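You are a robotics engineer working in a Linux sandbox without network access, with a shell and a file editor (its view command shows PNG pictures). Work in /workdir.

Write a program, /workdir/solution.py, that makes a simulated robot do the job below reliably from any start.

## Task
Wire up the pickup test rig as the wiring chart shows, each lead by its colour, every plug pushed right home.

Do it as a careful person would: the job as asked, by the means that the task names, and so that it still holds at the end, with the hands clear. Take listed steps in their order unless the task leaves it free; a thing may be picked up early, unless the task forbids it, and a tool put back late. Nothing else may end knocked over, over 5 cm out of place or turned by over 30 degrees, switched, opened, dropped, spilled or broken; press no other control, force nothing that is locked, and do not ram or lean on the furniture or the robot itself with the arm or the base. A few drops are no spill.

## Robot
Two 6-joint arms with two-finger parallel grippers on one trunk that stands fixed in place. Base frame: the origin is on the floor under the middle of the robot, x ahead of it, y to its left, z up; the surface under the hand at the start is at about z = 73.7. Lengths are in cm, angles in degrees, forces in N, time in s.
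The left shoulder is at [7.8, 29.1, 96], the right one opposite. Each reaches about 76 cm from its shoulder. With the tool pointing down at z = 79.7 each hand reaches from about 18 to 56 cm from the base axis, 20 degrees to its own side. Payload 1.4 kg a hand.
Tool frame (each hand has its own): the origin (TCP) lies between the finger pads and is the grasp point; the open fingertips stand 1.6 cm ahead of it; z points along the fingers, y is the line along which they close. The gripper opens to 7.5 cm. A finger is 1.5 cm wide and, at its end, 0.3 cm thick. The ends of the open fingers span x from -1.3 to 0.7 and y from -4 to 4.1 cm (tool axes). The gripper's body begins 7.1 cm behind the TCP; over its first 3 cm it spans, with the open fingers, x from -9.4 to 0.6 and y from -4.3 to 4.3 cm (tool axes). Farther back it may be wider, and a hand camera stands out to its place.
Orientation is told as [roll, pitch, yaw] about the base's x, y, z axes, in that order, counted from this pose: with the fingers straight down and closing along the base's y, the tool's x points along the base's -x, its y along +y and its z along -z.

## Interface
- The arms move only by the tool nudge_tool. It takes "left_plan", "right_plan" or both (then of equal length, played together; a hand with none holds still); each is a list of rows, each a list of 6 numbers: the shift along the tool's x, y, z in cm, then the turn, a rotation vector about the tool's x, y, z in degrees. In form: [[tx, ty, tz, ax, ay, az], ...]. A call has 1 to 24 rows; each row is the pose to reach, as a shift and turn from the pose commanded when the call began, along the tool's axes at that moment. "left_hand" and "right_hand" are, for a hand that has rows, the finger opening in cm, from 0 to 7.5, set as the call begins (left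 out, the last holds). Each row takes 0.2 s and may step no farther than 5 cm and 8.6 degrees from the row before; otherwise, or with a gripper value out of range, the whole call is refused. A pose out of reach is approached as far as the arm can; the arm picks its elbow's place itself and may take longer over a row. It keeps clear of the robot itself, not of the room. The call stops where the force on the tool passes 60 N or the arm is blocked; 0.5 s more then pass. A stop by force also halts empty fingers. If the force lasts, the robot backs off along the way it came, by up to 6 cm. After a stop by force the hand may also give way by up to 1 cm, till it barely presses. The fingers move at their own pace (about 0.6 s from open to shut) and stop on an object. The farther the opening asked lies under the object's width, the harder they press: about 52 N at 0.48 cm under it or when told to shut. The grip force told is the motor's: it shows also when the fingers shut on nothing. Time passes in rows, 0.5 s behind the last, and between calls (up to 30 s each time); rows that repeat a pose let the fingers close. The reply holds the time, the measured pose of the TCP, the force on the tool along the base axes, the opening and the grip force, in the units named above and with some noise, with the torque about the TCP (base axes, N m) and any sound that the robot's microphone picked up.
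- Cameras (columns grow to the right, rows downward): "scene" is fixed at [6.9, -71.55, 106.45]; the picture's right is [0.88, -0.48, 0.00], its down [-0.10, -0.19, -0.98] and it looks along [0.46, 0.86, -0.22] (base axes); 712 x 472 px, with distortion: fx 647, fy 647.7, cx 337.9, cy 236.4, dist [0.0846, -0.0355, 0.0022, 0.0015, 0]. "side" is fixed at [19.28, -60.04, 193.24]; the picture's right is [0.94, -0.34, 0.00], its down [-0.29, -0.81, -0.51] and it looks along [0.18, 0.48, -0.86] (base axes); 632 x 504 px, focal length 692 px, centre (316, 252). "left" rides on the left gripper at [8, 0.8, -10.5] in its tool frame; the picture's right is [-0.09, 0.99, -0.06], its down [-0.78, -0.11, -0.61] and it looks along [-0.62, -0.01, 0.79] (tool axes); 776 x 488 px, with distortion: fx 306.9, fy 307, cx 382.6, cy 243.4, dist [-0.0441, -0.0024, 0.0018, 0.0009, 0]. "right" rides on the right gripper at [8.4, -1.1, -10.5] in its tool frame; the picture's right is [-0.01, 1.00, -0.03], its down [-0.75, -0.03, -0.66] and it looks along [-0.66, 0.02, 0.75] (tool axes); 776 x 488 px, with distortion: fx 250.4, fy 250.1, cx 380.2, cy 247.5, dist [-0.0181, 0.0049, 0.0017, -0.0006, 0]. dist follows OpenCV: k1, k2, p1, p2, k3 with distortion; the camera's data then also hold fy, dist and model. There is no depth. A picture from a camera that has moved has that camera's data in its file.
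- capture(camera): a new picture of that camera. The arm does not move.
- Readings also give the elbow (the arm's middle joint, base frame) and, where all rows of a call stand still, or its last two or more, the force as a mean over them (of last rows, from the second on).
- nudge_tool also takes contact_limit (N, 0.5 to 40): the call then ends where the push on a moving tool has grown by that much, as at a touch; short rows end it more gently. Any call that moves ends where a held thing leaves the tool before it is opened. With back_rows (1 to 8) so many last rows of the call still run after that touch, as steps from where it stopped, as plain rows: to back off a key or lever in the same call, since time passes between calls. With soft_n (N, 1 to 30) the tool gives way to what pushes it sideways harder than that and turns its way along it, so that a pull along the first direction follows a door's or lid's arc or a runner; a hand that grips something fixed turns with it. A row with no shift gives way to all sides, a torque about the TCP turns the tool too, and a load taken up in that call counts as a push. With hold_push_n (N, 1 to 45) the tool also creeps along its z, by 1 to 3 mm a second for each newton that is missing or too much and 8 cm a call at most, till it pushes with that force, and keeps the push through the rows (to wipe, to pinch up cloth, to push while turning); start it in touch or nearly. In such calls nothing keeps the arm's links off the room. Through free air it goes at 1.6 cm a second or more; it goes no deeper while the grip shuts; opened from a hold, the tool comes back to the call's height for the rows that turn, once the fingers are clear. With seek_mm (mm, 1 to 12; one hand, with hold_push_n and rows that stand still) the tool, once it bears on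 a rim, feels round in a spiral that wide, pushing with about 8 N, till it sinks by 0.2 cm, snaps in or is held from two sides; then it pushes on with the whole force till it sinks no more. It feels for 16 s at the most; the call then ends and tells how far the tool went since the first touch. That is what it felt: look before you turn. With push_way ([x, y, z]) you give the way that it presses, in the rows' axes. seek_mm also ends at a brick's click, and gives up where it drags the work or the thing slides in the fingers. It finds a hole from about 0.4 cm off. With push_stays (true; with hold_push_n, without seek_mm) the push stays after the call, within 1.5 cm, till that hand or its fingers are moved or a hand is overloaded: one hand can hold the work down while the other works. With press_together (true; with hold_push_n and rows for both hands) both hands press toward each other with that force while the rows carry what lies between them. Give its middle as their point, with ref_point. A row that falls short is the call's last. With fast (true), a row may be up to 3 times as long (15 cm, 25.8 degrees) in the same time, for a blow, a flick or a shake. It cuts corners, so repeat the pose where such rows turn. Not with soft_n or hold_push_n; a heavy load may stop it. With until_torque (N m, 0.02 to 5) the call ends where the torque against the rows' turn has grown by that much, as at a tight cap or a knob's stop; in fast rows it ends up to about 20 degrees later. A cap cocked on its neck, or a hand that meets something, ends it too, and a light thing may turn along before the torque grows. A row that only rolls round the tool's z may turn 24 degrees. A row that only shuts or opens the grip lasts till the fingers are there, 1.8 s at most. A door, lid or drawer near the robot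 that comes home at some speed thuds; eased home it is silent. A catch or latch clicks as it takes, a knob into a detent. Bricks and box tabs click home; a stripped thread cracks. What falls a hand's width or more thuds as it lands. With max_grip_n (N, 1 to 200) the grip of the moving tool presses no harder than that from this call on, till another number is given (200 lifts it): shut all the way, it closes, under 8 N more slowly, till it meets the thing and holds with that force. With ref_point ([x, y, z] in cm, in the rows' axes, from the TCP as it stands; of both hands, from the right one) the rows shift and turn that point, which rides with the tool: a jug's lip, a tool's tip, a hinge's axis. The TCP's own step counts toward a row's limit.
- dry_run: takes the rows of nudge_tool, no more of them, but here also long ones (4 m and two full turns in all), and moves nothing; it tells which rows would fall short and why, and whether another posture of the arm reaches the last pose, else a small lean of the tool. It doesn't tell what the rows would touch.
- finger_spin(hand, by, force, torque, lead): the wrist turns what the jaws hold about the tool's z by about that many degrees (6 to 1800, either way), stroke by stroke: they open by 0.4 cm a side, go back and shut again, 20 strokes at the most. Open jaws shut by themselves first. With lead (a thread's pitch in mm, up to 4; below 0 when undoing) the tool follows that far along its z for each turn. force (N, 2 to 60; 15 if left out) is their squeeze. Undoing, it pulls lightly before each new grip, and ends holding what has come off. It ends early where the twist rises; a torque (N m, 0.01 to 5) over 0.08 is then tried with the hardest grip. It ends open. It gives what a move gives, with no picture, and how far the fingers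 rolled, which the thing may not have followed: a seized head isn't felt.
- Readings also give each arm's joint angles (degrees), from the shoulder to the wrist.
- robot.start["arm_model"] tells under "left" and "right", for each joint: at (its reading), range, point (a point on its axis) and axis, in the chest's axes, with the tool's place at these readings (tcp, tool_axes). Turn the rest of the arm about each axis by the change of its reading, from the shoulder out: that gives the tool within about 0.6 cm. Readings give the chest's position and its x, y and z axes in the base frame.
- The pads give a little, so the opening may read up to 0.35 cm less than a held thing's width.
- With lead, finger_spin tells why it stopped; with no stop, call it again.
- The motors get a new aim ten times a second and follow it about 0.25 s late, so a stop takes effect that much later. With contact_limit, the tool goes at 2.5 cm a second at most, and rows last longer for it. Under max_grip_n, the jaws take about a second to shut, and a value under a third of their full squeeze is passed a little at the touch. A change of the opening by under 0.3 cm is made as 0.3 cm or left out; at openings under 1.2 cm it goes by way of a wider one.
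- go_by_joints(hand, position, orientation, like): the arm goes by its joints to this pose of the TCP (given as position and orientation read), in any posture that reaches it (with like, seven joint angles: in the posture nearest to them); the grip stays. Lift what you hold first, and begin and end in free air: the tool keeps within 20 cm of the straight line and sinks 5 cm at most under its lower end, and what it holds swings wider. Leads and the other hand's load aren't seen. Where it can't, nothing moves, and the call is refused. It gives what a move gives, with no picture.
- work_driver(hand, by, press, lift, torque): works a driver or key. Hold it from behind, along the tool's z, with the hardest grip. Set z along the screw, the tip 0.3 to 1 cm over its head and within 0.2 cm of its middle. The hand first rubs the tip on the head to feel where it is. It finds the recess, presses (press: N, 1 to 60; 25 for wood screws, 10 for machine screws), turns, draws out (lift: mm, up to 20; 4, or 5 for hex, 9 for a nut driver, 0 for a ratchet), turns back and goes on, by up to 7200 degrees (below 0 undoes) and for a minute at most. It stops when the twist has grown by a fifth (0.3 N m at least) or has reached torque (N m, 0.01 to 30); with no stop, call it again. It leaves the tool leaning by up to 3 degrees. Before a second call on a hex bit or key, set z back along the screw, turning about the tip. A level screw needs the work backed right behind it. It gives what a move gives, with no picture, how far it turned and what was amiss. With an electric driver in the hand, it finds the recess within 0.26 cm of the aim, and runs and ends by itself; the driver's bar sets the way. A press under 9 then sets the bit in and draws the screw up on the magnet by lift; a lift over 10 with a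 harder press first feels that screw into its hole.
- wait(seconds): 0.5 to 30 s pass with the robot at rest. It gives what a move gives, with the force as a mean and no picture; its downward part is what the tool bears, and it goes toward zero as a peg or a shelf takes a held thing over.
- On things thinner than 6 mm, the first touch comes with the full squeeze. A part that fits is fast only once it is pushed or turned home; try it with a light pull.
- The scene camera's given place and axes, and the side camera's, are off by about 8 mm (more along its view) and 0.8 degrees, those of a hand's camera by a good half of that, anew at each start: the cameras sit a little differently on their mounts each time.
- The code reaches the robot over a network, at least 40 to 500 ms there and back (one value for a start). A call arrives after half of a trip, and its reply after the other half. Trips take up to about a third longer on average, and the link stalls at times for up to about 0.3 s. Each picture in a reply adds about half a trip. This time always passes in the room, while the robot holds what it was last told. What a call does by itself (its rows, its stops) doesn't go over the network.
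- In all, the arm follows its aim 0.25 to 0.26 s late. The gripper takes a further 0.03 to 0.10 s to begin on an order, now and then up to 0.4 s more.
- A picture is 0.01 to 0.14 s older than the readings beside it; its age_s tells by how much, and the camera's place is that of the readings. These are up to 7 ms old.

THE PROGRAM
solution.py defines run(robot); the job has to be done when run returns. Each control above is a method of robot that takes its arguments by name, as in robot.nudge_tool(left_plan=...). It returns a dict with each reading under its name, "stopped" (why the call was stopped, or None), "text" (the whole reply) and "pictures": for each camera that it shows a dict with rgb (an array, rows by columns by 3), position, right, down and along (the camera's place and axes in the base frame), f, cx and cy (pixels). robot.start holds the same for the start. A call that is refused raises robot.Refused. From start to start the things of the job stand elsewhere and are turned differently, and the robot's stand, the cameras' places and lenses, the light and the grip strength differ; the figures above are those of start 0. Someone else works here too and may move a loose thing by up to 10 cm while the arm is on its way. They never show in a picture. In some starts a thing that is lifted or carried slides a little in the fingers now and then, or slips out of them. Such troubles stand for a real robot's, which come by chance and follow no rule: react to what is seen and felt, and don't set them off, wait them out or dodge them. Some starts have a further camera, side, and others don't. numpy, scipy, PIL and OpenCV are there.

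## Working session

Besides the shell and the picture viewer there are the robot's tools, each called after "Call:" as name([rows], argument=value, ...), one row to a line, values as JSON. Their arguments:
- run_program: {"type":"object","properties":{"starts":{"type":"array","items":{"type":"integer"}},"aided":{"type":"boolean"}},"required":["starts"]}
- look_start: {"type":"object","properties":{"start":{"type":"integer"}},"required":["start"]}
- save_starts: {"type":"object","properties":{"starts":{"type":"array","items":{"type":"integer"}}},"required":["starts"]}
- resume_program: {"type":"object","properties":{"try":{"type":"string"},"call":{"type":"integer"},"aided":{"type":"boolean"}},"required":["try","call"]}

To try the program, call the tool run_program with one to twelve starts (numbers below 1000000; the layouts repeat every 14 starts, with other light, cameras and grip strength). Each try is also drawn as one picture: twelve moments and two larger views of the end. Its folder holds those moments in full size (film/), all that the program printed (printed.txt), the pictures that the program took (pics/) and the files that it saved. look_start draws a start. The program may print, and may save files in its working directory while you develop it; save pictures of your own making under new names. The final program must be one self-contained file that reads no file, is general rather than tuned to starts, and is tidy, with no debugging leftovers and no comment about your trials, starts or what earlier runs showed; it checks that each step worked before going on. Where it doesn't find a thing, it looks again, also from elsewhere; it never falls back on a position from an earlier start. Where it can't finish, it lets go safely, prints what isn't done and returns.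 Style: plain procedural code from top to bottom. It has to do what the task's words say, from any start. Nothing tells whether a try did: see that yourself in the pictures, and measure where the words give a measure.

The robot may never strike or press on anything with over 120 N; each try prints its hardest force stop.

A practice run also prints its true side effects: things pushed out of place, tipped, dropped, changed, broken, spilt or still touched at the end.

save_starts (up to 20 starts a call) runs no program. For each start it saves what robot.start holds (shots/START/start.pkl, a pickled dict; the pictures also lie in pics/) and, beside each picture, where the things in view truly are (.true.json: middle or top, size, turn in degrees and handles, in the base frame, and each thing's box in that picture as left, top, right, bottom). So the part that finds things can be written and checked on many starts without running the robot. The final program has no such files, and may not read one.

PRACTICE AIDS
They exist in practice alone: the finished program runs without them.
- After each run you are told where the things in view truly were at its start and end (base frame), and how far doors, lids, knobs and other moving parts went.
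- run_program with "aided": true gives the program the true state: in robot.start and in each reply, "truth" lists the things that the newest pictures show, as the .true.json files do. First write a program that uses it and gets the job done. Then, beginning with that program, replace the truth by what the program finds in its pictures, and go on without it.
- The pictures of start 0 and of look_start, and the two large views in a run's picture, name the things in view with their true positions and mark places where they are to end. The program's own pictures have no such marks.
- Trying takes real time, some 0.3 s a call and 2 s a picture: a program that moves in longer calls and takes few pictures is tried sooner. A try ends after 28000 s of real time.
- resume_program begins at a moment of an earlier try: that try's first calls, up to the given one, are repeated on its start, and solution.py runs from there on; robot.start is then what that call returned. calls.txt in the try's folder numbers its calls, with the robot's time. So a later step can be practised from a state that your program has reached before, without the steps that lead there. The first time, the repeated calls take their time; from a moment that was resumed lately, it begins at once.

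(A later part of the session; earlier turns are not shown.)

View /workdir/view/a.png

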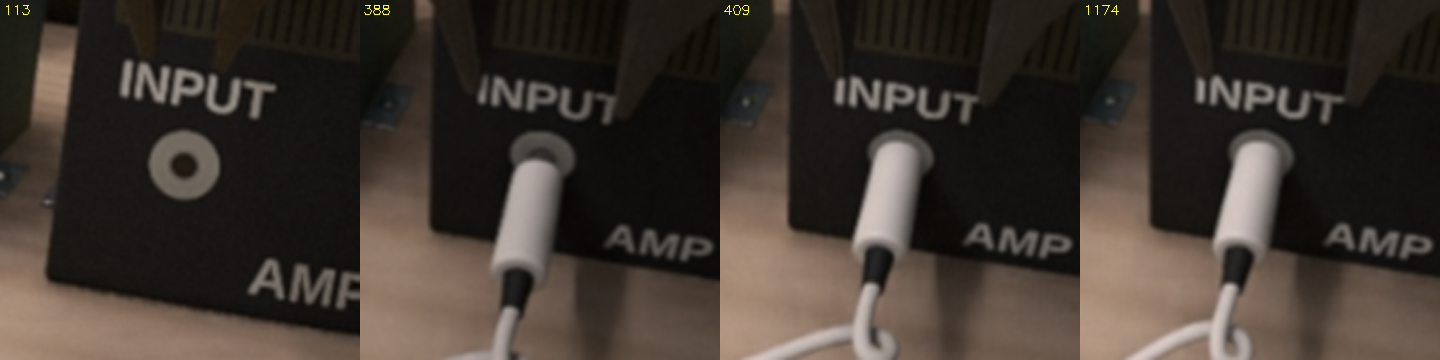

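```bash
cd /workdir; ls; wc -l src/*; cat src/70_insert.py
```

```text
exp
pics
runs
shots
solution.py
src
start0
tools
view
  256 src/10_motion.py
   88 src/20_camera.py
  182 src/30_rig.py
  185 src/40_plugs.py
  301 src/50_travel.py
  282 src/60_grasp.py
   48 src/65_held.py
  353 src/70_insert.py
 1695 total


def pin_frame(arm, grip):
    """Pin frame of a plug just gripped, taking it to lie flat on the bench."""
    up = unit(true_pose(arm, arm["joints"])[2, :3] * [1, 0, 1])
    ahead = np.cross([0, 1, 0], up)
    tip = TOE + up * grip["radius"] + ahead * ((arm["load"][0] - TOE) @ ahead)
    return frame(np.array([ahead, [0, 1, 0], up]).T, tip)


def pin_pose(rig, socket, pin, shift):
    """Tool pose that holds the pin square to the rig, its tip at a shift from the socket's mouth."""
    return frame(rig["pose"][:3, :3], socket_place(rig, socket, shift)) @ np.linalg.inv(pin)


def pin_seen(rig, socket, pin, view):
    """Where the pin's tip is from the socket's mouth, by a picture.
    Where the picture doesn't tell, the joints do, less the error that they showed last."""
    arm, camera = view["arm"], locate_camera(rig, socket, view)
    if camera is not None:
        seen = camera @ np.linalg.inv(arm["mount"]) @ pin
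        arm["error"] = (seen - np.linalg.inv(rig["pose"]) @ true_pose(arm, view["joints"]) @ pin)[:3, 3]
    DEBUG("tip", rig, socket, pin_felt(rig, arm, socket, pin), view, pin, camera is None)  #D
    return pin_felt(rig, arm, socket, pin)


def pin_felt(rig, arm, socket, pin):
    """Where the pin's tip is from the socket's mouth, by the joints."""
    tip = (np.linalg.inv(rig["pose"]) @ true_pose(arm, arm["joints"]) @ pin)[:3, 3]
    return tip + arm["error"] - rig["sockets"][SOCKETS.index(socket)]


# ---------------------------------------------------------------- plugging in

def bend_per_newton(rig, arm, pose):
    """How far the soft joints give for each newton that they push squarely at the rig."""
    joints = joints_for(arm, pose)
    levers = np.array([true_pose(arm, joints + step)[:3, 3] - pose[:3, 3] for step in np.eye(6) * 1e-4]) / 1e-2
    return levers @ rig["pose"][:3, 0] / STIFFNESS


def strength(rig, arm, pose):
    """The hardest push at the rig that the joints can hold in a pose."""
    joints, bend = joints_for(arm, pose), bend_per_newton(rig, arm, pose)
    return max((force for force in range(MAX_PUSH + 1)
                if np.abs(bend).max() * force < MAX_BEND and in_range(arm, joints + bend * force, 1)), default=0)


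def press(rig, arm, socket, pin, aim, depths, forces, count):
    """Go from one depth and push to another, the aim running ahead of the hand by what the joints give."""
    poses = [pin_pose(rig, socket, pin, aim + [depth, 0, 0]) for depth in np.linspace(*depths, count + 1)]
    path = [joints_for(arm, pose) + bend_per_newton(rig, arm, pose) * force
            for pose, force in zip(poses, np.linspace(*forces, count + 1))]
    return move(arm, path[1:], pressing=True)


def show_poses(rig, arm, socket, pin):
    """Three poses that lead up to a socket, the plug dipped less in each."""
    for choices in (((0.6, 6.5), (0.45, 8.5), (0.3, 10.5)), ((0.3, 4), (0.15, 6), (0, 6.5)), ((0, STANDOFF + RUN_UP),)):
        poses = [pin_pose(rig, socket, pin @ frame(spin([0, -dip, 0]), np.zeros(3)), (-back, 0, 0))
                 for dip, back in choices]
        yield next((pose for pose in poses if in_range(arm, joints_for(arm, shifted(pose, UP * 2)), 1)), poses[-1])


def show_plug(rig, arm, socket, grip, pin):
    """Bring the held plug before a socket, seeing it against three backgrounds on the way. Gives the pictures."""
    views = []
    for pose in show_poses(rig, arm, socket, pin):
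        arrived = move(arm, [joints_for(arm, pose)] * 2) if views else travel(rig, arm, pose)
        if not (arrived and holding(arm, grip)):
            print("NOTE no show", len(views))  #D
            return None
        views.append(look(arm))
    return views


def line_up(rig, arm, socket, pin, target):
    """Bring the pin to just before the socket, always by the same run-up, so that friction repeats itself.
    Gives the shift that has to be added to the arm's aim here, or None."""
    aim = np.r_[0, target] - arm["error"]
    for attempt in range(5):
        start = pin_pose(rig, socket, pin, aim + [-STANDOFF - RUN_UP, 0, 0])
        if not move(arm, dither(joints_for(arm, start)) + line(arm, start, rig["pose"][:3, 0] * RUN_UP, 10)):
            return None
        miss = pin_seen(rig, socket, pin, look(arm)) - [-STANDOFF, *target]
        if attempt == 4 or np.linalg.norm(miss[1:]) < 0.06 + 0.02 * attempt:
            return aim - miss * [1, 0, 0]
        aim = aim - miss * (1 if attempt < 2 else 0.6)


def is_caught(rig, arm, socket, pin, place):
    """Whether a pin that was pushed at a socket is held from both sides."""
    sways = []
    for aside in (1.3, -1.3, 0):
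        move(arm, [joints_for(arm, pin_pose(rig, socket, pin, place + [0, aside, 0]))], stride=0.5, pressing=True)
        sways.append(pin_felt(rig, arm, socket, pin)[1])
    print("    sway %.2f" % np.ptp(sways))  #D
    return np.ptp(sways) < 1.1


def enter(rig, arm, socket, length, pin, aim):
    """Push the lined-up pin lightly at the socket. Where it doesn't go in, draw it back and give False."""
    limit = min(ENTRY_PUSH, strength(rig, arm, pin_pose(rig, socket, pin, aim)))
    depth, force, snaps = 0.5, 0.0, arm["snaps"]
    fine = press(rig, arm, socket, pin, aim, (-STANDOFF, depth), (0, 0), 9)
    while fine:
        reached = pin_felt(rig, arm, socket, pin)[0] - FLEX * force
        DEBUG("push", rig, socket, force, reached, pin_felt(rig, arm, socket, pin), arm)  #D
        if force >= limit or (force > 11 and reached < 0.25):
            press(rig, arm, socket, pin, aim, (depth, reached), (force, 0), 6)
            deep = reached > 0.4 * length
            if arm["snaps"] > snaps or (deep and is_caught(rig, arm, socket, pin, aim + [reached, 0, 0])):
                return True
            break
        further = np.clip(reached + 0.6, depth, length)
        harder = min(force + (1.5 if further > depth + 0.25 else 3.5), limit)
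        fine = press(rig, arm, socket, pin, aim, (depth, further), (force, harder), 4)
        depth, force = further, harder
    move(arm, line(arm, true_pose(arm, arm["aim"]), -rig["pose"][:3, 0] * 2.5, 6), pressing=True)
    print("    back", pin_felt(rig, arm, socket, pin))  #D
    if pin_felt(rig, arm, socket, pin)[0] < -0.4:
        return False
    move(arm, [arm["joints"]], pressing=True)
    return True


def insert(rig, arm, socket, grip):
    """Carry the plug just gripped to a socket and leave it standing in it, or else put it back where it lay."""
    colour, flat_pin = grip["plug"]["colour"], pin_frame(arm, grip)
    arm["error"] = np.zeros(3)
    DEBUG("held", colour)  #D
    for target in SEARCH_PATTERN:
        views = show_plug(rig, arm, socket, grip, flat_pin)
        if views is None:
            break
        pin = see_pin(views, colour, flat_pin)
        DEBUG("pin", rig, socket, views, flat_pin, pin)  #D
        for view in views[1:]:
            pin_seen(rig, socket, pin, view)
        aim = line_up(rig, arm, socket, pin, target)
        if aim is None or not holding(arm, grip):
            continue
        if enter(rig, arm, socket, PLUGS[colour]["pin"], pin, aim) or not holding(arm, grip):
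            arm["load"], rig["plugged"][socket] = [], colour
            set_fingers(arm, PASS_OPENING)
            move(arm, line(arm, true_pose(arm, arm["aim"]), UP * 4 - rig["pose"][:3, 0] * 1.5, 5))
            return
    if holding(arm, grip):
        lay_down(rig, arm, grip["plug"], grip)
    arm["load"] = []


def plug_gap(rig, socket):
    """By how much the plug in a socket is seen to be short of home; None where three looks show no plug in it."""
    arm, colour, looked = rig["faces"][socket]["arm"], rig["plugged"][socket], False
    for *shift, tilt in ((-3.8, 0, 5, 20), (-3, 1, 5, 8), (-4.5, -1, 6, 25)):
        if travel(rig, arm, hand_pose(socket_place(rig, socket, shift), rig["yaw"], tilt, TOE), PASS_OPENING):
            view, looked = look(arm), True
            note_bench(rig, flatten(view, rig))
            gap = see_gap(rig, socket, view)
            DEBUG("gap", rig, socket, colour, gap, view)  #D
            if gap is not None:
                return gap
    return None if looked else rig["gaps"].get(socket, 0.3 * PLUGS[colour]["pin"])


def see_gap(rig, socket, view):
    """By how much a picture shows the plug in a socket to be short of home; None where it shows no plug there."""
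    arm, colour = view["arm"], rig["plugged"][socket]
    shape, mouth = PLUGS[colour], rig["sockets"][SOCKETS.index(socket)]
    camera = locate_camera(rig, socket, view)
    camera = np.linalg.inv(rig["pose"]) @ camera_of(view) if camera is None else camera
    y, x = np.meshgrid(np.arange(-1.6, 1.6, 0.06), np.arange(-9, 1.5, 0.06))
    grid = mouth + np.stack([x, y, 0 * x], -1)
    maps = colour_maps(sample(view["rgb"], project(arm, camera, grid)), arm["bench_colour"], shaded=True)
    own, dark = maps[colour], maps["dark"]
    sights, axis, fits = unit(grid - camera[:3, 3]), np.array([1.0, 0, 0]), []
    for gap in np.arange(-0.3, 0.8 * shape["pin"], 0.04):
        for aside in (-0.2, 0, 0.2):
            origin = mouth + [-gap - shape["half"], aside, 0] - camera[:3, 3]
            cord, boot, barrel, _ = draw_plug(sights, origin, axis, shape, 0.08)
            behind = cover(sights, origin, axis, -shape["half"] - BOOT_LENGTH, 0, shape["radius"], 0.08)
            behind *= np.maximum(1 - barrel - cord, 0)
            rear = barrel * (x < -gap - 2 * shape["half"] + 1.3)
            score = np.average(own - dark, weights=rear) - np.average(own, weights=behind)
            score += np.average(dark, weights=boot)
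            fits.append((score, gap, np.average(own, weights=barrel)))
    score, gap, share = max(fits)
    view["score"] = (score, share)  #D
    return gap if score > 0.75 and share > 0.15 else None


def strong_holds(rig, arm, socket, depth):
    """Pin frames for gripping a plug that stands in a socket, each with its hardest push, the best first.
    The flatter the hand lies behind the plug, and the more it leans aside, the less the wrist has to bear."""
    shape, holds = PLUGS[rig["plugged"][socket]], []
    held = np.array([shape["hold"] - shape["half"] - shape["pin"], 0, 0])
    for tilt in (45, 52, 57, 61):
        for roll in (0, 20, -20, 35, -35, 45, -45, 55, -55):
            pin = np.linalg.inv(hand_pose(held, 0, tilt, (0, 0, 0.5), roll))
            away = spin(np.radians([roll, 0, 0])) @ [-1.5, 0, 3.5]
            poses = [pin_pose(rig, socket, pin, shift)
                     for shift in (away + [depth, 0, 0], [depth, 0, 0], [shape["pin"], 0, 0])]
            stops = [joints_for(arm, pose) for pose in poses]
            if all(in_range(arm, joints, 1) and clearance(rig, arm, joints, PASS_OPENING, socket) > 0.3
                   for joints in stops):
                force = strength(rig, arm, poses[-1])
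                holds.append({"pin": pin, "away": away, "force": force, "worth": force - 0.1 * abs(roll)})
                holds[-1]["tag"] = (tilt, roll, force)  #D
    return sorted(holds, key=lambda hold: -hold["worth"])


def push_home(rig, socket, gap, choice, snaps):
    """Grip the plug that stands in a socket and push ever harder until it snaps home, rocking it if it is stiff."""
    arm, length = rig["faces"][socket]["arm"], PLUGS[rig["plugged"][socket]]["pin"]
    seat = np.array([length - gap, 0, 0])
    holds = strong_holds(rig, arm, socket, seat[0])
    hold = next((hold for hold in holds[choice:] + holds[:choice]
                 if travel(rig, arm, pin_pose(rig, socket, hold["pin"], seat + hold["away"]), PASS_OPENING)), None)
    if hold is None or not move(arm, dither(arm["aim"])):
        return
    print("  hold", hold["tag"])  #D
    pin, away = hold["pin"], hold["away"]
    arm["error"] = np.zeros(3)
    aim = seat + away - pin_seen(rig, socket, pin, look(arm))
    start = pin_pose(rig, socket, pin, aim + seat + away)
    if move(arm, line(arm, start, -rig["pose"][:3, :3] @ away, 7)) and set_fingers(arm, 0) and arm["opening"] > 0.6:
        force, limit = 12, hold["force"]
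        DEBUG("push", rig, socket, 0, 0, pin_felt(rig, arm, socket, pin), arm)  #D
        fine = press(rig, arm, socket, pin, aim, (seat[0], length), (0, force), 5)
        while fine and force < limit:
            if arm["snaps"] > snaps:
                limit = min(limit, max(force + 6, FIRM_PUSH))
            harder = min(force + 3, limit)
            rocking = spin([force / 1.5, 0, 0]) @ UP * ((0 if choice else 20) < harder < limit - 6)
            fine, force = press(rig, arm, socket, pin, aim + rocking, (length, length), (force, harder), 2), harder
            DEBUG("push", rig, socket, force, 0, pin_felt(rig, arm, socket, pin), arm)  #D
        if fine:
            press(rig, arm, socket, pin, aim, (length, length), (force, 0), 8)
    set_fingers(arm, PASS_OPENING)
    move(arm, line(arm, true_pose(arm, arm["aim"]), rig["pose"][:3, :3] @ away, 5))


def secure(rig, socket, snaps):
    """See how a plug stands in its socket, and push it until it is heard and seen to be home.
    Without a snap it passes only where it is seen hard against the socket after two full pushes."""
    arm = rig["faces"][socket]["arm"]
    for attempt in range(5):
        gap = rig["gaps"][socket] = plug_gap(rig, socket)
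        if gap is None:
            colour, below = rig["plugged"].pop(socket), socket_place(rig, socket, (-6, 0, 0))
            rig["loose"].insert(0, {"colour": colour, "place": below, "yaw": 0, "score": 1})
            rig["home"].discard(socket)
            del rig["gaps"][socket]
            return
        if gap > LOOSE_GAP:
            snaps = arm["snaps"]
            rig["home"].discard(socket)
        heard, tight = arm["snaps"] > snaps, gap < TIGHT_GAP
        if socket in rig["home"] or (heard and (tight or attempt > 0)) or (tight and attempt > 1):
            rig["home"].add(socket)
            return
        if attempt < 4:
            push_home(rig, socket, gap, 2 * attempt, snaps)


# ---------------------------------------------------------------- the job

def first_feasible(rig, steps):
    """Bring a hand over the first of the steps that it can get to, and give that step."""
    for step in steps[:5]:
        DEBUG("plan", step)  #D
        plug = step["plug"]
        rig["steps"].append({"colour": plug["colour"], "place": plug["place"], "key": step["key"],
                             "goal": step.get("spot", plug)["place"]})
        if hover(rig, step["arm"], step["at"], step["grip"]):
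            return step
    return None


def take_step(rig, step):
    """Pick a lead up as planned, and shift it or plug it in. Tells whether it was picked up."""
    arm, plug = step["arm"], step["plug"]
    slack = 0.08 if "socket" in step or len(earlier_steps(rig, plug)) < 3 else 2
    grip = pick(rig, arm, step["at"], step["grip"], slack)
    if grip is None:
        return False
    snaps = arm["snaps"]
    if "spot" in step:
        lay_down(rig, arm, step["spot"], grip)
    else:
        insert(rig, arm, step["socket"], grip)
    rig["loose"] = [other for other in rig["loose"] if other is not plug]
    if step.get("socket") in rig["plugged"]:
        secure(rig, step["socket"], snaps)
    else:
        place = step["spot"]["rest"] if grip["kind"] == "drag" else true_pose(arm, arm["joints"])[:3, 3]
        rig["loose"].insert(0, dict(plug, place=place))
    return True


def wire_lead(rig, colour, ends):
    """Look, plan and take one step at a time until both plugs of a lead are in."""
    moves, rig["steps"] = 0, []
    for _ in range(16):
        sockets = [socket for socket in ends if socket not in rig["plugged"]]
        if not sockets:
            return
        anchor = next((socket for socket in ends if socket in rig["plugged"]), None)
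        DEBUG("step", rig, colour, _)  #D
        for turn in (0.0, 0.7):
            steps = next_steps(rig, search(rig, colour, len(sockets), turn), sockets, anchor, moves)
            if steps:
                break
            print("  no plan")  #D
        else:
            return
        step = first_feasible(rig, steps)
        if step and take_step(rig, step):
            moves = 0 if "socket" in step else moves + 1


def wire_rig(rig):
    """Wire the leads, the short ones first so that none is caught under a long one.
    Then look every plug over, and go round again for what is amiss."""
    for _ in range(3):
        for colour, *ends in WIRING:
            if all(socket in rig["faces"] for socket in ends):
                wire_lead(rig, colour, ends)
        DEBUG("step", rig, "check", 0)  #D
        for socket in sorted(rig["plugged"], key=SOCKETS.index, reverse=True):
            secure(rig, socket, rig["faces"][socket]["arm"]["snaps"])
        if len(rig["home"]) == 2 * len(WIRING):
            return


def run(robot):
    left, right = make_arm(robot, "left"), make_arm(robot, "right")
    left["other"], right["other"] = right, left
    guess = np.array([50, 0, BENCH_GUESS + SOCKET_HEIGHT])
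    rig = {"arms": [left, right], "pose": frame(np.eye(3), guess), "yaw": 0.0, "bench": BENCH_GUESS,
           "sockets": socket_places(SOCKET_GAPS), "fit": np.r_[guess, np.zeros(12)],
           "clutter": np.full(MAP_SIZE, 0.1, np.float32),
           "faces": {}, "loose": [], "steps": [], "plugged": {}, "gaps": {}, "home": set()}
    views = []
    if RESUME: rig = DEBUG("resume", robot)  #D
    if RESUME or all(survey(rig, arm, views) for arm in rig["arms"]):
        wire_rig(rig)
    for arm in rig["arms"]:
        park(rig, arm)
    DEBUG("end", rig)  #D
    missing = [f"{colour} plug in {socket}" for colour, *ends in WIRING for socket in ends if socket not in rig["home"]]
    print("Not done: " + ", ".join(missing) if missing else "All ten plugs are home.")
```

```bash
cd /workdir; cat src/60_grasp.py
```

```text
# ---------------------------------------------------------------- taking hold of plugs

def make_grip(colour, kind, tilt, reverse=0, roll=0):
    """A grip of one of three kinds: on a plug to "insert" it or to "shift" it, or on its cord to "drag" it."""
    radius = CORD_RADIUS if kind == "drag" else PLUGS[colour]["radius"]
    return {"kind": kind, "tilt": tilt, "reversed": reverse, "roll": roll, "radius": radius, "aside": 0.0,
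            "along": PLUGS[colour]["hold"] if kind == "insert" else 0.0, "opening": 2 * radius + 1.4}


def grip_pose(rig, plug, grip, height=0.0):
    """Tool pose for a grip on a lying plug, the fingertips drawn back from the bench by a height."""
    yaw, roll = plug["yaw"] + np.pi * grip["reversed"], np.radians(grip["roll"])
    place = along_plug(plug, grip["along"]) + heading(plug["yaw"] + np.pi / 2) * grip["aside"]
    place[2] = rig["bench"] + grip["opening"] / 2 * abs(np.sin(roll))
    toe = TOE * [np.clip(grip["tilt"] / 15, -1, 1), 0, 1]
    return hand_pose(place + spin(heading(yaw) * roll) @ UP * height, yaw, grip["tilt"], toe, grip["roll"])


def grip_possible(rig, arm, plug, grip, spare=3):
    return (reachable(rig, arm, grip_pose(rig, plug, grip), grip["opening"], spare, spare / 8)
            and reachable(rig, arm, grip_pose(rig, plug, grip, HOVER), LOOK_OPENING, spare, spare / 8))


def fit_fingers(plug, grip):
    """Ways for the fingers to go down beside a plug or a piece of cord, those with least in their way first."""
    flat, shape, radius = plug["flat"], PLUGS[plug["colour"]], grip["radius"]
    aside, along = np.meshgrid(np.arange(-3, 3.01, CELL), np.arange(-4, 5.01, CELL))
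    axis = heading(plug["yaw"])
    cells = cells_of(flat, plug["place"] + along[..., None] * axis + aside[..., None] * np.cross(UP, axis))
    sights, origin = unit(sample(flat["sights"], cells) + 1e-9), plug["place"] - flat["eye"]
    itself = cover(sights, origin, axis, -shape["half"] - 0.2, shape["half"] + 0.2, radius + 0.2, 0.05)
    itself += cover(sights, origin, axis, -9, shape["half"] + shape["pin"] + 0.2, 0.5, 0.05)
    others = sample(sum(flat["maps"][colour] for colour in PLUGS) * flat["seen"], cells)
    others = ramp(others, 0.4, 0.8) * (itself == 0) * CELL ** 2
    across = others[(np.abs(aside) < radius + 0.5) & (along > -shape["half"] - 0.5)
                    & (along < shape["half"] + shape["pin"])].sum()
    choices = []
    for slide in np.linspace(-1.2, 1.2, 7) if grip["kind"] == "shift" else [0.0]:
        strip = others * (np.abs(along - grip["along"] - slide) < 1.0)
        sides = [min((strip[(side * aside > 0) & (side * aside < gap + 0.1)].sum()
                      + 0.3 * strip[np.abs(side * aside - gap - 0.3) < 0.2].sum()
                      + 0.1 * (radius + 0.7 - gap), gap)
                     for gap in radius + np.array([0.7, 0.55, 0.4, 0.3])) for side in (1, -1)]
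        (left_cost, left), (right_cost, right) = sides
        choices.append(dict(grip, along=grip["along"] + slide, aside=(left - right) / 2, opening=left + right,
                            crowding=left_cost + right_cost + across + 0.05 * abs(slide)))
    return sorted(choices, key=lambda choice: choice["crowding"])


def touch_down(rig, arm, plug, grip):
    """Lower the fingertips from just above a grip until the bench stops them."""
    def joints_at(height):
        return joints_for(arm, grip_pose(rig, plug, grip, height))

    if not move(arm, dither(joints_at(2.2)), grip["opening"]):
        return False
    descent = joints_at(0) - joints_at(2.2)
    lead = arm["aim"] - arm["joints"] + np.abs(DEAD_BAND) * np.clip(descent / np.radians(0.4), -1, 1)
    if not move(arm, [joints_at(height) + lead for height in np.linspace(1.8, 0.4, 5)], pressing=True):
        return False
    for depth in np.arange(0.1, 2.2, 0.5):
        before = true_pose(arm, arm["joints"])[2, 3]
        if not move(arm, [joints_at(-depth) + lead], stride=0.3, pressing=True):
            return False
        print("    down %.1f" % depth, true_pose(arm, arm["joints"])[:3, 3] - grip_pose(rig, plug, grip)[:3, 3], arm["force"])  #D
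        if arm["force"][2] > 12 or (depth > 0.5 and before - true_pose(arm, arm["joints"])[2, 3] < 0.22):
            return True
    return False


def holding(arm, grip):
    return arm["opening"] > 2 * grip["radius"] - 0.4


def let_go(arm, opening=0.0):
    arm["load"] = []
    set_fingers(arm, min(max(opening, arm["opening"] + 1.0), 7.5))
    rise(arm, HOVER)


def look_closer(rig, arm, plug, grip):
    """The plug as it is seen from just above a grip on it, or None where it is no longer there."""
    for _ in range(3):
        expected, flat = plug["place"], flatten(look(arm), rig, shaded=plug["colour"] == "white")
        seen = [other for other in scan(rig, flat, [plug["colour"]])
                if other["score"] > 0.2 and abs(wrap(other["yaw"] - plug["yaw"])) < 0.6]
        plug = min(seen, key=lambda other: np.linalg.norm(other["place"] - expected), default=None)
        if plug is None or np.linalg.norm(plug["place"] - expected) > 3:
            break
        if np.linalg.norm(plug["place"] - expected) < 1.2:
            return plug
        if not hover(rig, arm, plug, grip):
            break
    print("  lost at hover")  #D
    return None


def hover(rig, arm, plug, grip):
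    return travel(rig, arm, grip_pose(rig, plug, grip, HOVER), LOOK_OPENING)


def pick(rig, arm, plug, grip, slack):
    """From a hover, shut the fingers on a plug or cord, with at most slack cm of anything else between them.
    Gives the grip as it was made, or None."""
    plug = plug if grip["kind"] == "drag" else look_closer(rig, arm, plug, grip)
    grip = plug and next((fit for fit in fit_fingers(plug, grip) if grip_possible(rig, arm, plug, fit, 0.1)), None)
    if grip is None:
        return None
    DEBUG("grip", grip, plug, arm)  #D
    if touch_down(rig, arm, plug, grip) and set_fingers(arm, 0):
        print("  width", arm["opening"])  #D
        if holding(arm, grip) and arm["opening"] < 2 * grip["radius"] + slack:
            shape = PLUGS[plug["colour"]]
            tip = along_plug(plug, shape["half"] + shape["pin"])
            arm["load"] = [apply(np.linalg.inv(true_pose(arm, arm["joints"])), tip)]
            return dict(grip, aside=0.0, plug=plug)
    let_go(arm, grip["opening"])
    return None


def gather_slack(rig, arm):
    """Draw the held lead up and away from the rig, so that its slack comes clear of the finished leads."""
    pose = true_pose(arm, arm["aim"])
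    shift = [min(TRUNK_FRONT + 9 - pose[0, 3], 0), 0, rig["bench"] + 24 - pose[2, 3]]
    go_to(rig, arm, true_pose(arm, into_range(arm, joints_for(arm, shifted(pose, shift)), 6)))
    print("  gathered", arm["opening"], arm["force"])  #D


def set_down(rig, arm):
    """Lower the hand to the bench, straight down or as much nearer the robot as keeps it off the rig."""
    if arm["adrift"]:
        settle(arm)
    here = true_pose(arm, arm["aim"])
    lowest = min(apply(here, finger_corners(side, arm["opening"]))[:, 2].min() for side in (1, -1))
    for back in (0, 3, -3, 6):
        descent = line(arm, here, [-back, 0, rig["bench"] - 0.3 - lowest], 8)
        if all(in_range(arm, joints, 0) and clearance(rig, arm, joints, arm["opening"]) > -0.5 for joints in descent):
            move(arm, descent, stride=0.8, rows=8)
            return


def lay_down(rig, arm, spot, grip):
    """Carry what is held to a spot, set it on the bench and let go; short of the spot where the way is barred."""
    above = shifted(grip_pose(rig, spot, dict(grip, opening=arm["opening"])), UP * HOVER)
    far = spot["colour"] in LONG_LEADS and np.linalg.norm(spot["place"] - grip["plug"]["place"]) > 20
    if (far and grip["kind"] == "shift") or not travel(rig, arm, above):
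        if holding(arm, grip):
            gather_slack(rig, arm)
            travel(rig, arm, above)
    print("  carried", arm["opening"], arm["force"])  #D
    if holding(arm, grip):
        set_down(rig, arm)
    let_go(arm)


# ---------------------------------------------------------------- planning

def clutter_map(rig, width):
    return cv2.blur(rig["clutter"], (round(width / CELL),) * 2)


def map_value(field, places):
    return sample(field, np.atleast_2d((places[..., :2] - MAP_CORNER) / CELL)[..., ::-1])


def can_insert_from(rig, arm, plug, spare=3):
    """Whether a lying plug can be taken in the tilted grip, in which the camera skims the bench."""
    grip = make_grip(plug["colour"], "insert", PLUG_TILT)
    camera = (grip_pose(rig, plug, grip) @ arm["mount"])[:3, 3]
    return map_value(rig["bulky"], camera)[0] < 0.5 and grip_possible(rig, arm, plug, grip, spare)


def resting_spots(rig, plug, socket, anchor):
    """Places and headings at which to lay a plug on its way to a socket, the best first."""
    shape, goal = PLUGS[plug["colour"]], socket_place(rig, socket, (-14, 0, 0))
    x, y, yaw = (values.ravel() for values in np.meshgrid(
        np.arange(23, 52, 1.5), np.arange(-45, 52, 1.5), np.radians(np.arange(-165, 181, 15))))
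    places, ways = np.stack([x, y, np.full_like(x, plug["place"][2])], -1), heading(yaw)
    body = places[:, None] + ways[:, None] * np.linspace(-shape["half"] - 2, shape["half"] + shape["pin"], 6)[:, None]
    cost = 150 * map_value(clutter_map(rig, 4), body).mean(1) + 40 * map_value(clutter_map(rig, 7), body).mean(1)
    cost += 0.3 * np.linalg.norm(places - goal, axis=1) + 1.5 * np.abs(yaw) + 1.5 * np.abs(wrap(yaw - plug["yaw"]))
    cost -= 0.6 * np.clip(((places - plug["place"]) * ways).sum(1), -8, 8)
    cost += sum(8.0 * (np.linalg.norm(places - step["goal"], axis=1) < 5) for step in rig["steps"][-3:])
    allowed = (outside(rig, body).max(1) < 0) & (apply(np.linalg.inv(rig["pose"]), body)[..., 0].max(1) < -7)
    allowed &= np.linalg.norm(places - plug["place"], axis=1) > 3
    if anchor:
        root = socket_place(rig, anchor, (-4, 0, 0))
        span = np.linalg.norm(socket_place(rig, anchor) - socket_place(rig, socket))
        tether = max(20, span + 5, np.linalg.norm(plug["place"] - root) - 8)
        allowed &= np.linalg.norm(body[:, 0] - root, axis=1) < tether
    order = [index for index in np.argsort(cost) if allowed[index]]
    return [{"colour": plug["colour"], "place": places[index], "yaw": yaw[index], "cost": cost[index], "score": 1}
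            for index in order]


def plain_grips(rig, arm, plug, kind):
    """For each way round, the most upright grip that an arm can make on something that lies on the bench."""
    for reverse in (0, 1):
        grips = (make_grip(plug["colour"], kind, tilt, reverse, roll)
                 for roll in ((0, 20, -20) if kind == "shift" else (0,)) for tilt in (0, 15, -15, 25, -28))
        grip = next((grip for grip in grips if grip_possible(rig, arm, plug, grip)), None)
        if grip:
            yield grip, 0.15 * abs(grip["tilt"]) + 0.5 * abs(grip["roll"]) + 30 * fit_fingers(plug, grip)[0]["crowding"]


def insert_steps(rig, plug, sockets):
    grip = make_grip(plug["colour"], "insert", PLUG_TILT)
    crowding = fit_fingers(plug, grip)[0]["crowding"]
    print("  room %.2f" % crowding)  #D
    for socket in sockets:
        arm = rig["faces"][socket]["arm"]
        if can_insert_from(rig, arm, plug):
            cost = 0.2 * np.linalg.norm(plug["place"] - socket_place(rig, socket))
            cost += 20 * crowding + 80 * ramp(crowding, 0.15, 0.3)
            yield {"cost": cost, "arm": arm, "grip": grip, "at": plug, "socket": socket}


def shift_steps(rig, plug, server, spots):
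    """Ways to lay a plug where the arm that serves its socket can take it better."""
    for arm in rig["arms"]:
        for grip, cost in plain_grips(rig, arm, plug, "shift"):
            step, cost = {"arm": arm, "grip": grip, "at": plug}, cost + 20 + 3 * (arm is not server)
            stopgap = True
            for spot in spots[:8000]:
                if "ready" not in spot:
                    spot["ready"] = can_insert_from(rig, server, spot, 12)
                if (spot["ready"] or stopgap) and grip_possible(rig, arm, spot, grip, 5):
                    if spot["ready"]:
                        yield dict(step, spot=spot, cost=cost + spot["cost"])
                        break
                    uprights = [dict(grip, tilt=0, roll=0, reversed=way) for way in (0, 1)]
                    if any(grip_possible(rig, server, spot, upright, 10) for upright in uprights):
                        yield dict(step, spot=spot, cost=cost + spot["cost"] + 30)
                        stopgap = False


def drag_steps(rig, plug, spots):
    """Ways to pull a plug into the open by its cord."""
    least = 7
    if not plug["score"]:
        least, spots = 13, [spot for spot in spots if spot["place"][0] > plug["place"][0] + 12]
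    backward = [spot for spot in spots if least < np.linalg.norm(plug["place"] - spot["place"]) < least + 7
                and unit(plug["place"] - spot["place"]) @ heading(spot["yaw"]) > 0.97]
    for piece in follow_cord(rig, plug)[1::2]:
        for arm in rig["arms"]:
            for grip, cost in plain_grips(rig, arm, piece, "drag"):
                ends = (dict(spot, place=along_plug(spot, -piece["behind"]), yaw=spot["yaw"] + turn, rest=spot["place"])
                        for turn in (0, 0.7, -0.7) for spot in backward)
                end = next((end for end in ends if grip_possible(rig, arm, end, grip, 6)), None)
                if end:
                    cost += 50 + piece["behind"] + end["cost"]
                    yield {"cost": cost, "arm": arm, "grip": grip, "at": piece, "spot": end}


def next_steps(rig, plugs, sockets, anchor, moves):
    """The possible next steps for a lead's loose ends, the best first. These count as worse: what has failed before,
    lifting a pinned end, gripping under a fitted plug, and stirring a lead whose other end is at the bench's edge."""
    def ranked(plug, steps):
        nearest = min(other["place"][0] for other in plugs)
        risk = 70 * (1 - ramp(nearest - TRUNK_FRONT, 4.5, 7)) * (plug["place"][0] > nearest + 1)
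        pinned = pinned_length(rig, plug)
        if pinned: print("NOTE pinned %.0f" % pinned)  #D
        for step in steps:
            key = [step["grip"]["kind"], step["arm"]["name"], step["grip"]["reversed"]]
            failures = sum((past["key"][0] == key[0]) + (past["key"] == key) for past in earlier_steps(rig, plug))
            cost = step["cost"] + risk + 15 * failures + 12 * moves * ("spot" in step)
            behind = step["at"].get("behind", 0)
            cost += 100 * (behind < pinned) + 45 * overhung(rig, step["at"]["place"], 12 if behind else 6)
            yield dict(step, plug=plug, key=key, cost=cost)

    rig["bulky"] = cv2.dilate((clutter_map(rig, 3) > 0.75).astype(np.float32), np.ones((round(9 / CELL),) * 2))
    steps = [step for plug in plugs if plug["score"] for step in ranked(plug, insert_steps(rig, plug, sockets))]
    for plug in [] if any(step["cost"] < 20 for step in steps) else plugs:
        socket = min(sockets, key=lambda socket: np.linalg.norm(plug["place"] - socket_place(rig, socket)))
        spots = resting_spots(rig, plug, socket, anchor)
        if plug["score"]:
            steps += ranked(plug, shift_steps(rig, plug, rig["faces"][socket]["arm"], spots))
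        if not any(step["cost"] < 50 + 12 * moves and "spot" in step for step in steps):
            steps += ranked(plug, drag_steps(rig, plug, spots))
    return sorted(steps, key=lambda step: step["cost"])
```

```bash
cd /workdir; cat src/10_motion.py; ls runs | tail -30
```

```text
"""Wire up the pickup test rig.

The hand cameras find the row of sockets and measure the arms' errors against it. Each plug is then found by
its colour, laid where it can be gripped from behind, lined up with its socket by sight, and pushed until it
is heard and seen to be home. Lengths are in cm, forces in N, tilts and rolls in degrees, other angles in radians.
"""

import cv2
import numpy as np
from scipy.optimize import least_squares
from scipy.spatial.transform import Rotation

# The rig: its sockets from left to right, the rows of its chart, and its leads.
SOCKETS = ["BRIDGE", "MIDDLE", "NECK", "A", "B", "C", "selector OUT", "IN", "tuner OUT", "INPUT", "PHONES"]
SOCKET_GAPS = np.array([6.0, 6.0, 12.0, 4.7, 4.7, 5.9, 10.0, 5.4, 10.3, 8.0])
SOCKET_HEIGHT = 4.2
WIRING = [("white", "tuner OUT", "INPUT"), ("blue", "selector OUT", "IN"),
          ("red", "NECK", "A"), ("yellow", "MIDDLE", "B"), ("green", "BRIDGE", "C")]
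LONG_LEADS = ("yellow", "green")
SMALL_PLUG = {"radius": 0.55, "half": 1.4, "pin": 1.4, "pin_radius": 0.175, "hold": -0.55}
LARGE_PLUG = {"radius": 0.7, "half": 1.7, "pin": 3.0, "pin_radius": 0.315, "hold": -0.9}
PLUGS = {"red": SMALL_PLUG, "yellow": SMALL_PLUG, "green": SMALL_PLUG, "blue": LARGE_PLUG, "white": LARGE_PLUG}
BOOT_LENGTH, BOOT_RADIUS, CORD_RADIUS = 1.0, 0.33, 0.22
TINTS = {"red": (2, -1, -1), "yellow": (1.2, 0.8, -2), "green": (-1.5, 2, -0.5), "blue": (-1.7, -0.3, 2)}

# The robot: its shape, how its joints give, and how far its arms and cameras may be off.
BENCH_GUESS, TRUNK_FRONT = 74.0, 16.5
UP = np.array([0.0, 0.0, 1.0])
DOWNWARD = np.diag([-1.0, 1.0, -1.0])
STIFFNESS = np.array([80.0, 80.0, 80.0, 10.0, 10.0, 10.0])
DEAD_BAND = np.radians([0.35, 0.5, -0.45, 0.5, 0.45, 0.4])
MAX_LAG = np.radians([3, 3.5, 4, 8, 8, 8])
MIN_ELBOW = np.radians(22)
FLEX, MAX_BEND = 0.031, 0.44
TOE = np.array([0.5, 0.0, 1.6])
FINGERTIP = (0.5, 0.17, 1.6)
FINGER = [(0.5, 0, 1.6), (0.5, 0.3, 1.6), (-0.5, 0, 1.6), (0.6, 0, -6.5), (0.6, 2.9, -5), (0.6, 2.6, -6.5),
          (-8, 0, -6), (-8, 2.6, -6)]
MOUNT_SPREAD = np.array([0.5, 0.5, 0.5, 0.008, 0.008, 0.008])
ARM_SPREAD = np.r_[np.radians([1, 1, 1, 3, 3, 3]), 0.4, 0.4, 0.4]
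ARM_SAG = np.r_[np.radians([0, 0.45, 0.8, 0, 0, 0]), 0.45, 0, 0.15]
CAMERA_PLAY = np.array([0.1, 0.1, 0.1, 0.003, 0.003, 0.003])

# Pictures and the map of the bench.
CELL, FACE_CELL, PATCH = 0.1, 0.05, 11
MIN_SCORE = 0.1
MAP_CORNER, MAP_SIZE = np.array([-20.0, -110.0]), (1200, 2200)

# Gripping and pushing.
PLUG_TILT = 35
HOVER, CARRY = 4.5, 7.5
LOOK_OPENING, PASS_OPENING = 3.8, 2.8
STANDOFF, RUN_UP = 0.6, 2.0
ENTRY_PUSH, FIRM_PUSH, MAX_PUSH = 17, 27, 44
TIGHT_GAP, LOOSE_GAP = -0.08, 0.08
SEARCH_PATTERN = [(0, 0), (0, 0.2), (0, -0.2), (0.2, 0), (-0.2, 0), (0, 0.4), (0, -0.4)]


# ---------------------------------------------------------------- geometry

def frame(rotation, position):
    result = np.eye(4)
    result[:3, :3], result[:3, 3] = rotation, position
    return result


def spin(vector):
    return cv2.Rodrigues(np.asarray(vector, float))[0]


def turn_of(rotation):
    return Rotation.from_matrix(rotation).as_rotvec()


def unit(vector):
    return vector / np.linalg.norm(vector, axis=-1, keepdims=True)


def apply(pose, points):
    return np.asarray(points, float) @ pose[:3, :3].T + pose[:3, 3]


def shifted(pose, shift):
    return frame(pose[:3, :3], pose[:3, 3] + shift)


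def heading(yaw):
    return np.stack([np.cos(yaw), np.sin(yaw), 0.0 * yaw], -1)


def wrap(angle):
    return (angle + np.pi) % (2 * np.pi) - np.pi


def ramp(value, low, high):
    return np.clip((value - low) / (high - low), 0, 1)


def hand_pose(place, yaw=0.0, tilt=0.0, point=(0, 0, 0), roll=0.0):
    """Tool pose with a tool point at a place and the fingers tilted ahead by degrees."""
    rotation = spin(UP * yaw) @ spin(np.radians([roll, 0, 0])) @ spin(np.radians([0, -tilt, 0])) @ DOWNWARD
    return frame(rotation, place - rotation @ np.asarray(point, float))


# ---------------------------------------------------------------- arms

def read_pose(reply, name):
    rotation = Rotation.from_euler("xyz", reply[name + "_orientation"], degrees=True).as_matrix()
    return frame(rotation @ DOWNWARD, reply[name + "_position"])


def make_arm(robot, name):
    start = robot.start
    model, picture = start["arm_model"][name], start["pictures"][name]
    point, axis = np.array(model["point"]), np.array(model["axis"])
    wrist = point[6] + axis[6] * ((point[5] - point[6]) @ axis[6])
    tool = read_pose(start, name)
    lens_axes = Rotation.from_matrix(np.array([picture["right"], picture["down"], picture["along"]]).T)
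    arm = {
        "robot": robot, "name": name, "side": 1 if name == "left" else -1,
        "base": np.r_[point[0, :2], point[1, 2]] + start["chest position"],
        "shoulder": np.linalg.norm((point[1] - point[0])[:2]),
        "links": np.linalg.norm([point[3] - point[1], point[4] - point[3], wrist - point[4]], axis=1),
        "wrist": np.array(model["tool_axes"]) @ (wrist - model["tcp"]),
        "offsets": np.zeros(6), "shift": np.zeros(3), "load": [], "parked": False, "adrift": False,
        "snaps": 0, "error": np.zeros(3),
        "mount": np.linalg.inv(tool) @ frame(lens_axes.as_matrix(), picture["position"]),
        "focal": np.array([picture["f"], picture.get("fy", picture["f"])]),
        "centre": np.array([picture["cx"], picture["cy"]]),
        "dist": np.array(picture.get("dist", np.zeros(5)), float),
        "size": picture["rgb"].shape[:2],
    }
    arm["given_mount"] = arm["mount"]
    take_readings(arm, start)
    arm["aim"] = arm["first_joints"] = arm["joints"]
    limits = np.radians(np.array(model["range"]).T - model["at"])[:, [0, 1, 3, 4, 5, 6]] + arm["joints"]
    limits[:, [0, 4, 5]] = np.outer([-0.5, 0.5], np.ptp(limits[:, [0, 4, 5]], axis=0))
    limits[0, 2] = MIN_ELBOW
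    arm["limits"] = limits
    return arm


def take_readings(arm, reply):
    arm["joints"] = inverse(arm, read_pose(reply, arm["name"]))
    arm["opening"] = reply[arm["name"] + "_gripper_width"]
    arm["angles"] = reply[arm["name"] + "_joint angles"]
    arm["snaps"] += "snap" in reply["text"]
    arm["force"] = np.array(reply[arm["name"] + "_force"])


def forward(arm, joints):
    lean, swivel = np.cumsum(joints[1:4]), spin(UP * joints[0])
    rotation = swivel @ spin([0, lean[2], 0]) @ spin([joints[4], 0, 0]) @ spin(UP * joints[5])
    wrist = swivel @ [arm["shoulder"] + arm["links"] @ np.sin(lean), 0, arm["links"] @ np.cos(lean)]
    return frame(rotation, arm["base"] + wrist - rotation @ arm["wrist"])


def inverse(arm, pose):
    """Joint angles for a tool pose; the elbow comes out straight where it is too far."""
    upper, fore, last = arm["links"]
    wrist = apply(pose, arm["wrist"]) - arm["base"]
    swivel = np.arctan2(wrist[1], wrist[0])
    rotation = spin(-UP * swivel) @ pose[:3, :3]
    lean = np.arctan2(rotation[0, 2], rotation[2, 2]) % (2 * np.pi)
    out = np.hypot(wrist[0], wrist[1]) - arm["shoulder"] - last * np.sin(lean)
    up = wrist[2] - last * np.cos(lean)
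    elbow = np.arccos(np.clip((out ** 2 + up ** 2 - upper ** 2 - fore ** 2) / (2 * upper * fore), -1, 1))
    shoulder = np.arctan2(out, up) - np.arctan2(fore * np.sin(elbow), upper + fore * np.cos(elbow))
    return np.array([swivel, shoulder, elbow, lean - shoulder - elbow,
                     -np.arcsin(rotation[1, 2]), np.arctan2(rotation[1, 0], rotation[1, 1])])


def true_pose(arm, joints):
    return shifted(forward(arm, joints + arm["offsets"]), arm["shift"])


def joints_for(arm, pose):
    return inverse(arm, shifted(pose, -arm["shift"])) - arm["offsets"]


def rows_between(arm, origin, path):
    back, rows, turn = np.linalg.inv(forward(arm, origin)), [], np.zeros(3)
    for joints in path:
        step = back @ forward(arm, joints)
        short = np.degrees(turn_of(step[:3, :3]))
        turn = short if np.linalg.norm(short - turn) <= 180 else short - 360 * unit(short)
        rows.append(np.r_[step[:3, 3], turn].tolist())
    return rows


def subdivide(arm, origin, goal, stride=4.0):
    """Even joint steps from origin to goal, each short enough for one row."""
    count = 1
    while True:
        path = list(np.linspace(origin, goal, count + 1))
        rows = np.array([rows_between(arm, a, [b])[0] for a, b in zip(path, path[1:])])
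        excess = max(np.linalg.norm(rows[:, :3], axis=1).max() / stride,
                     np.linalg.norm(rows[:, 3:], axis=1).max() / 8.0)
        if excess <= 1:
            return path[1:]
        count = int(np.ceil(count * excess))


def play(arm, path, opening=None):
    """One call's worth of joint steps. False where the arm was stopped or fell short."""
    grip = {} if opening is None else {arm["name"] + "_hand": float(opening)}
    try:
        reply = arm["robot"].nudge_tool(**{arm["name"] + "_plan": rows_between(arm, arm["aim"], path)}, **grip)
    except arm["robot"].Refused:
        print("NOTE refused", _tb.format_exc()[-200:])  #D
        return False
    take_readings(arm, reply)
    arm["aim"], arm["parked"] = path[-1], False
    if "heard" in reply["text"]: print("  HEARD", [l for l in reply["text"].split("\n") if "heard" in l])  #D
    if reply["stopped"] or "out of reach" in reply["text"]:
        print("SHORT", arm["name"], reply["stopped"], [l[:150] for l in reply["text"].split("\n") if "out of reach" in l])  #D
        arm["aim"], arm["adrift"] = arm["joints"], True
        return False
    return True


def move(arm, waypoints, opening=None, stride=4.0, pressing=False, rows=24):
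    """Go through joint waypoints, so many rows a call. Unless pressing, turn back where something holds the hand."""
    path = [arm["aim"]]
    for goal in waypoints:
        path += subdivide(arm, path[-1], goal, stride)
    for first in range(1, len(path), rows):
        if not play(arm, path[first:first + rows], opening):
            return False
        if not pressing and (np.abs(arm["joints"] - arm["aim"]) > MAX_LAG).any():
            print("NOTE held back", arm["force"], np.degrees(arm["joints"] - arm["aim"]))  #D
            lags = [(np.abs(joints - arm["joints"]) / MAX_LAG).sum() for joints in path[:first + rows]]
            move(arm, [path[max(np.argmin(lags) - 1, 0)]], pressing=True)
            arm["adrift"] = True
            return False
    return True


def settle(arm):
    """A stop leaves the commanded pose unknown, so command the pose that the arm has."""
    pose = forward(arm, arm["joints"])
    angles = Rotation.from_matrix(pose[:3, :3] @ DOWNWARD).as_euler("xyz", degrees=True)
    try:
        reply = arm["robot"].go_by_joints(hand=arm["name"], position=pose[:3, 3].tolist(),
                                          orientation=angles.tolist(), like=list(arm["angles"]))
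    except arm["robot"].Refused:
        print("  SETTLE refused")  #D
        return
    arm["aim"], arm["adrift"] = arm["joints"], bool(reply["stopped"])
    take_readings(arm, reply)
    print("  settled", np.degrees(arm["aim"] - arm["joints"]), reply["stopped"])  #D


def dither(joints):
    """A dying wiggle that leaves every joint in the middle of its friction band."""
    return [joints + DEAD_BAND * size for size in (0, 3, -2.6, 2.2, -1.8, 1.5, -1.2, 0.9, -0.6, 0)]
035_start74
035_start75
035_start76
036_start56
036_start57
036_start58
036_start59
036_start63
036_start65
036_start66
036_start68
036_start90
037_start51
037_start52
037_start65
037_start72
037_start78
037_start83
037_start88
037_start89
038_start200
038_start201
038_start202
038_start203
038_start204
038_start205
038_start206
038_start207
038_start208
038_start209
```

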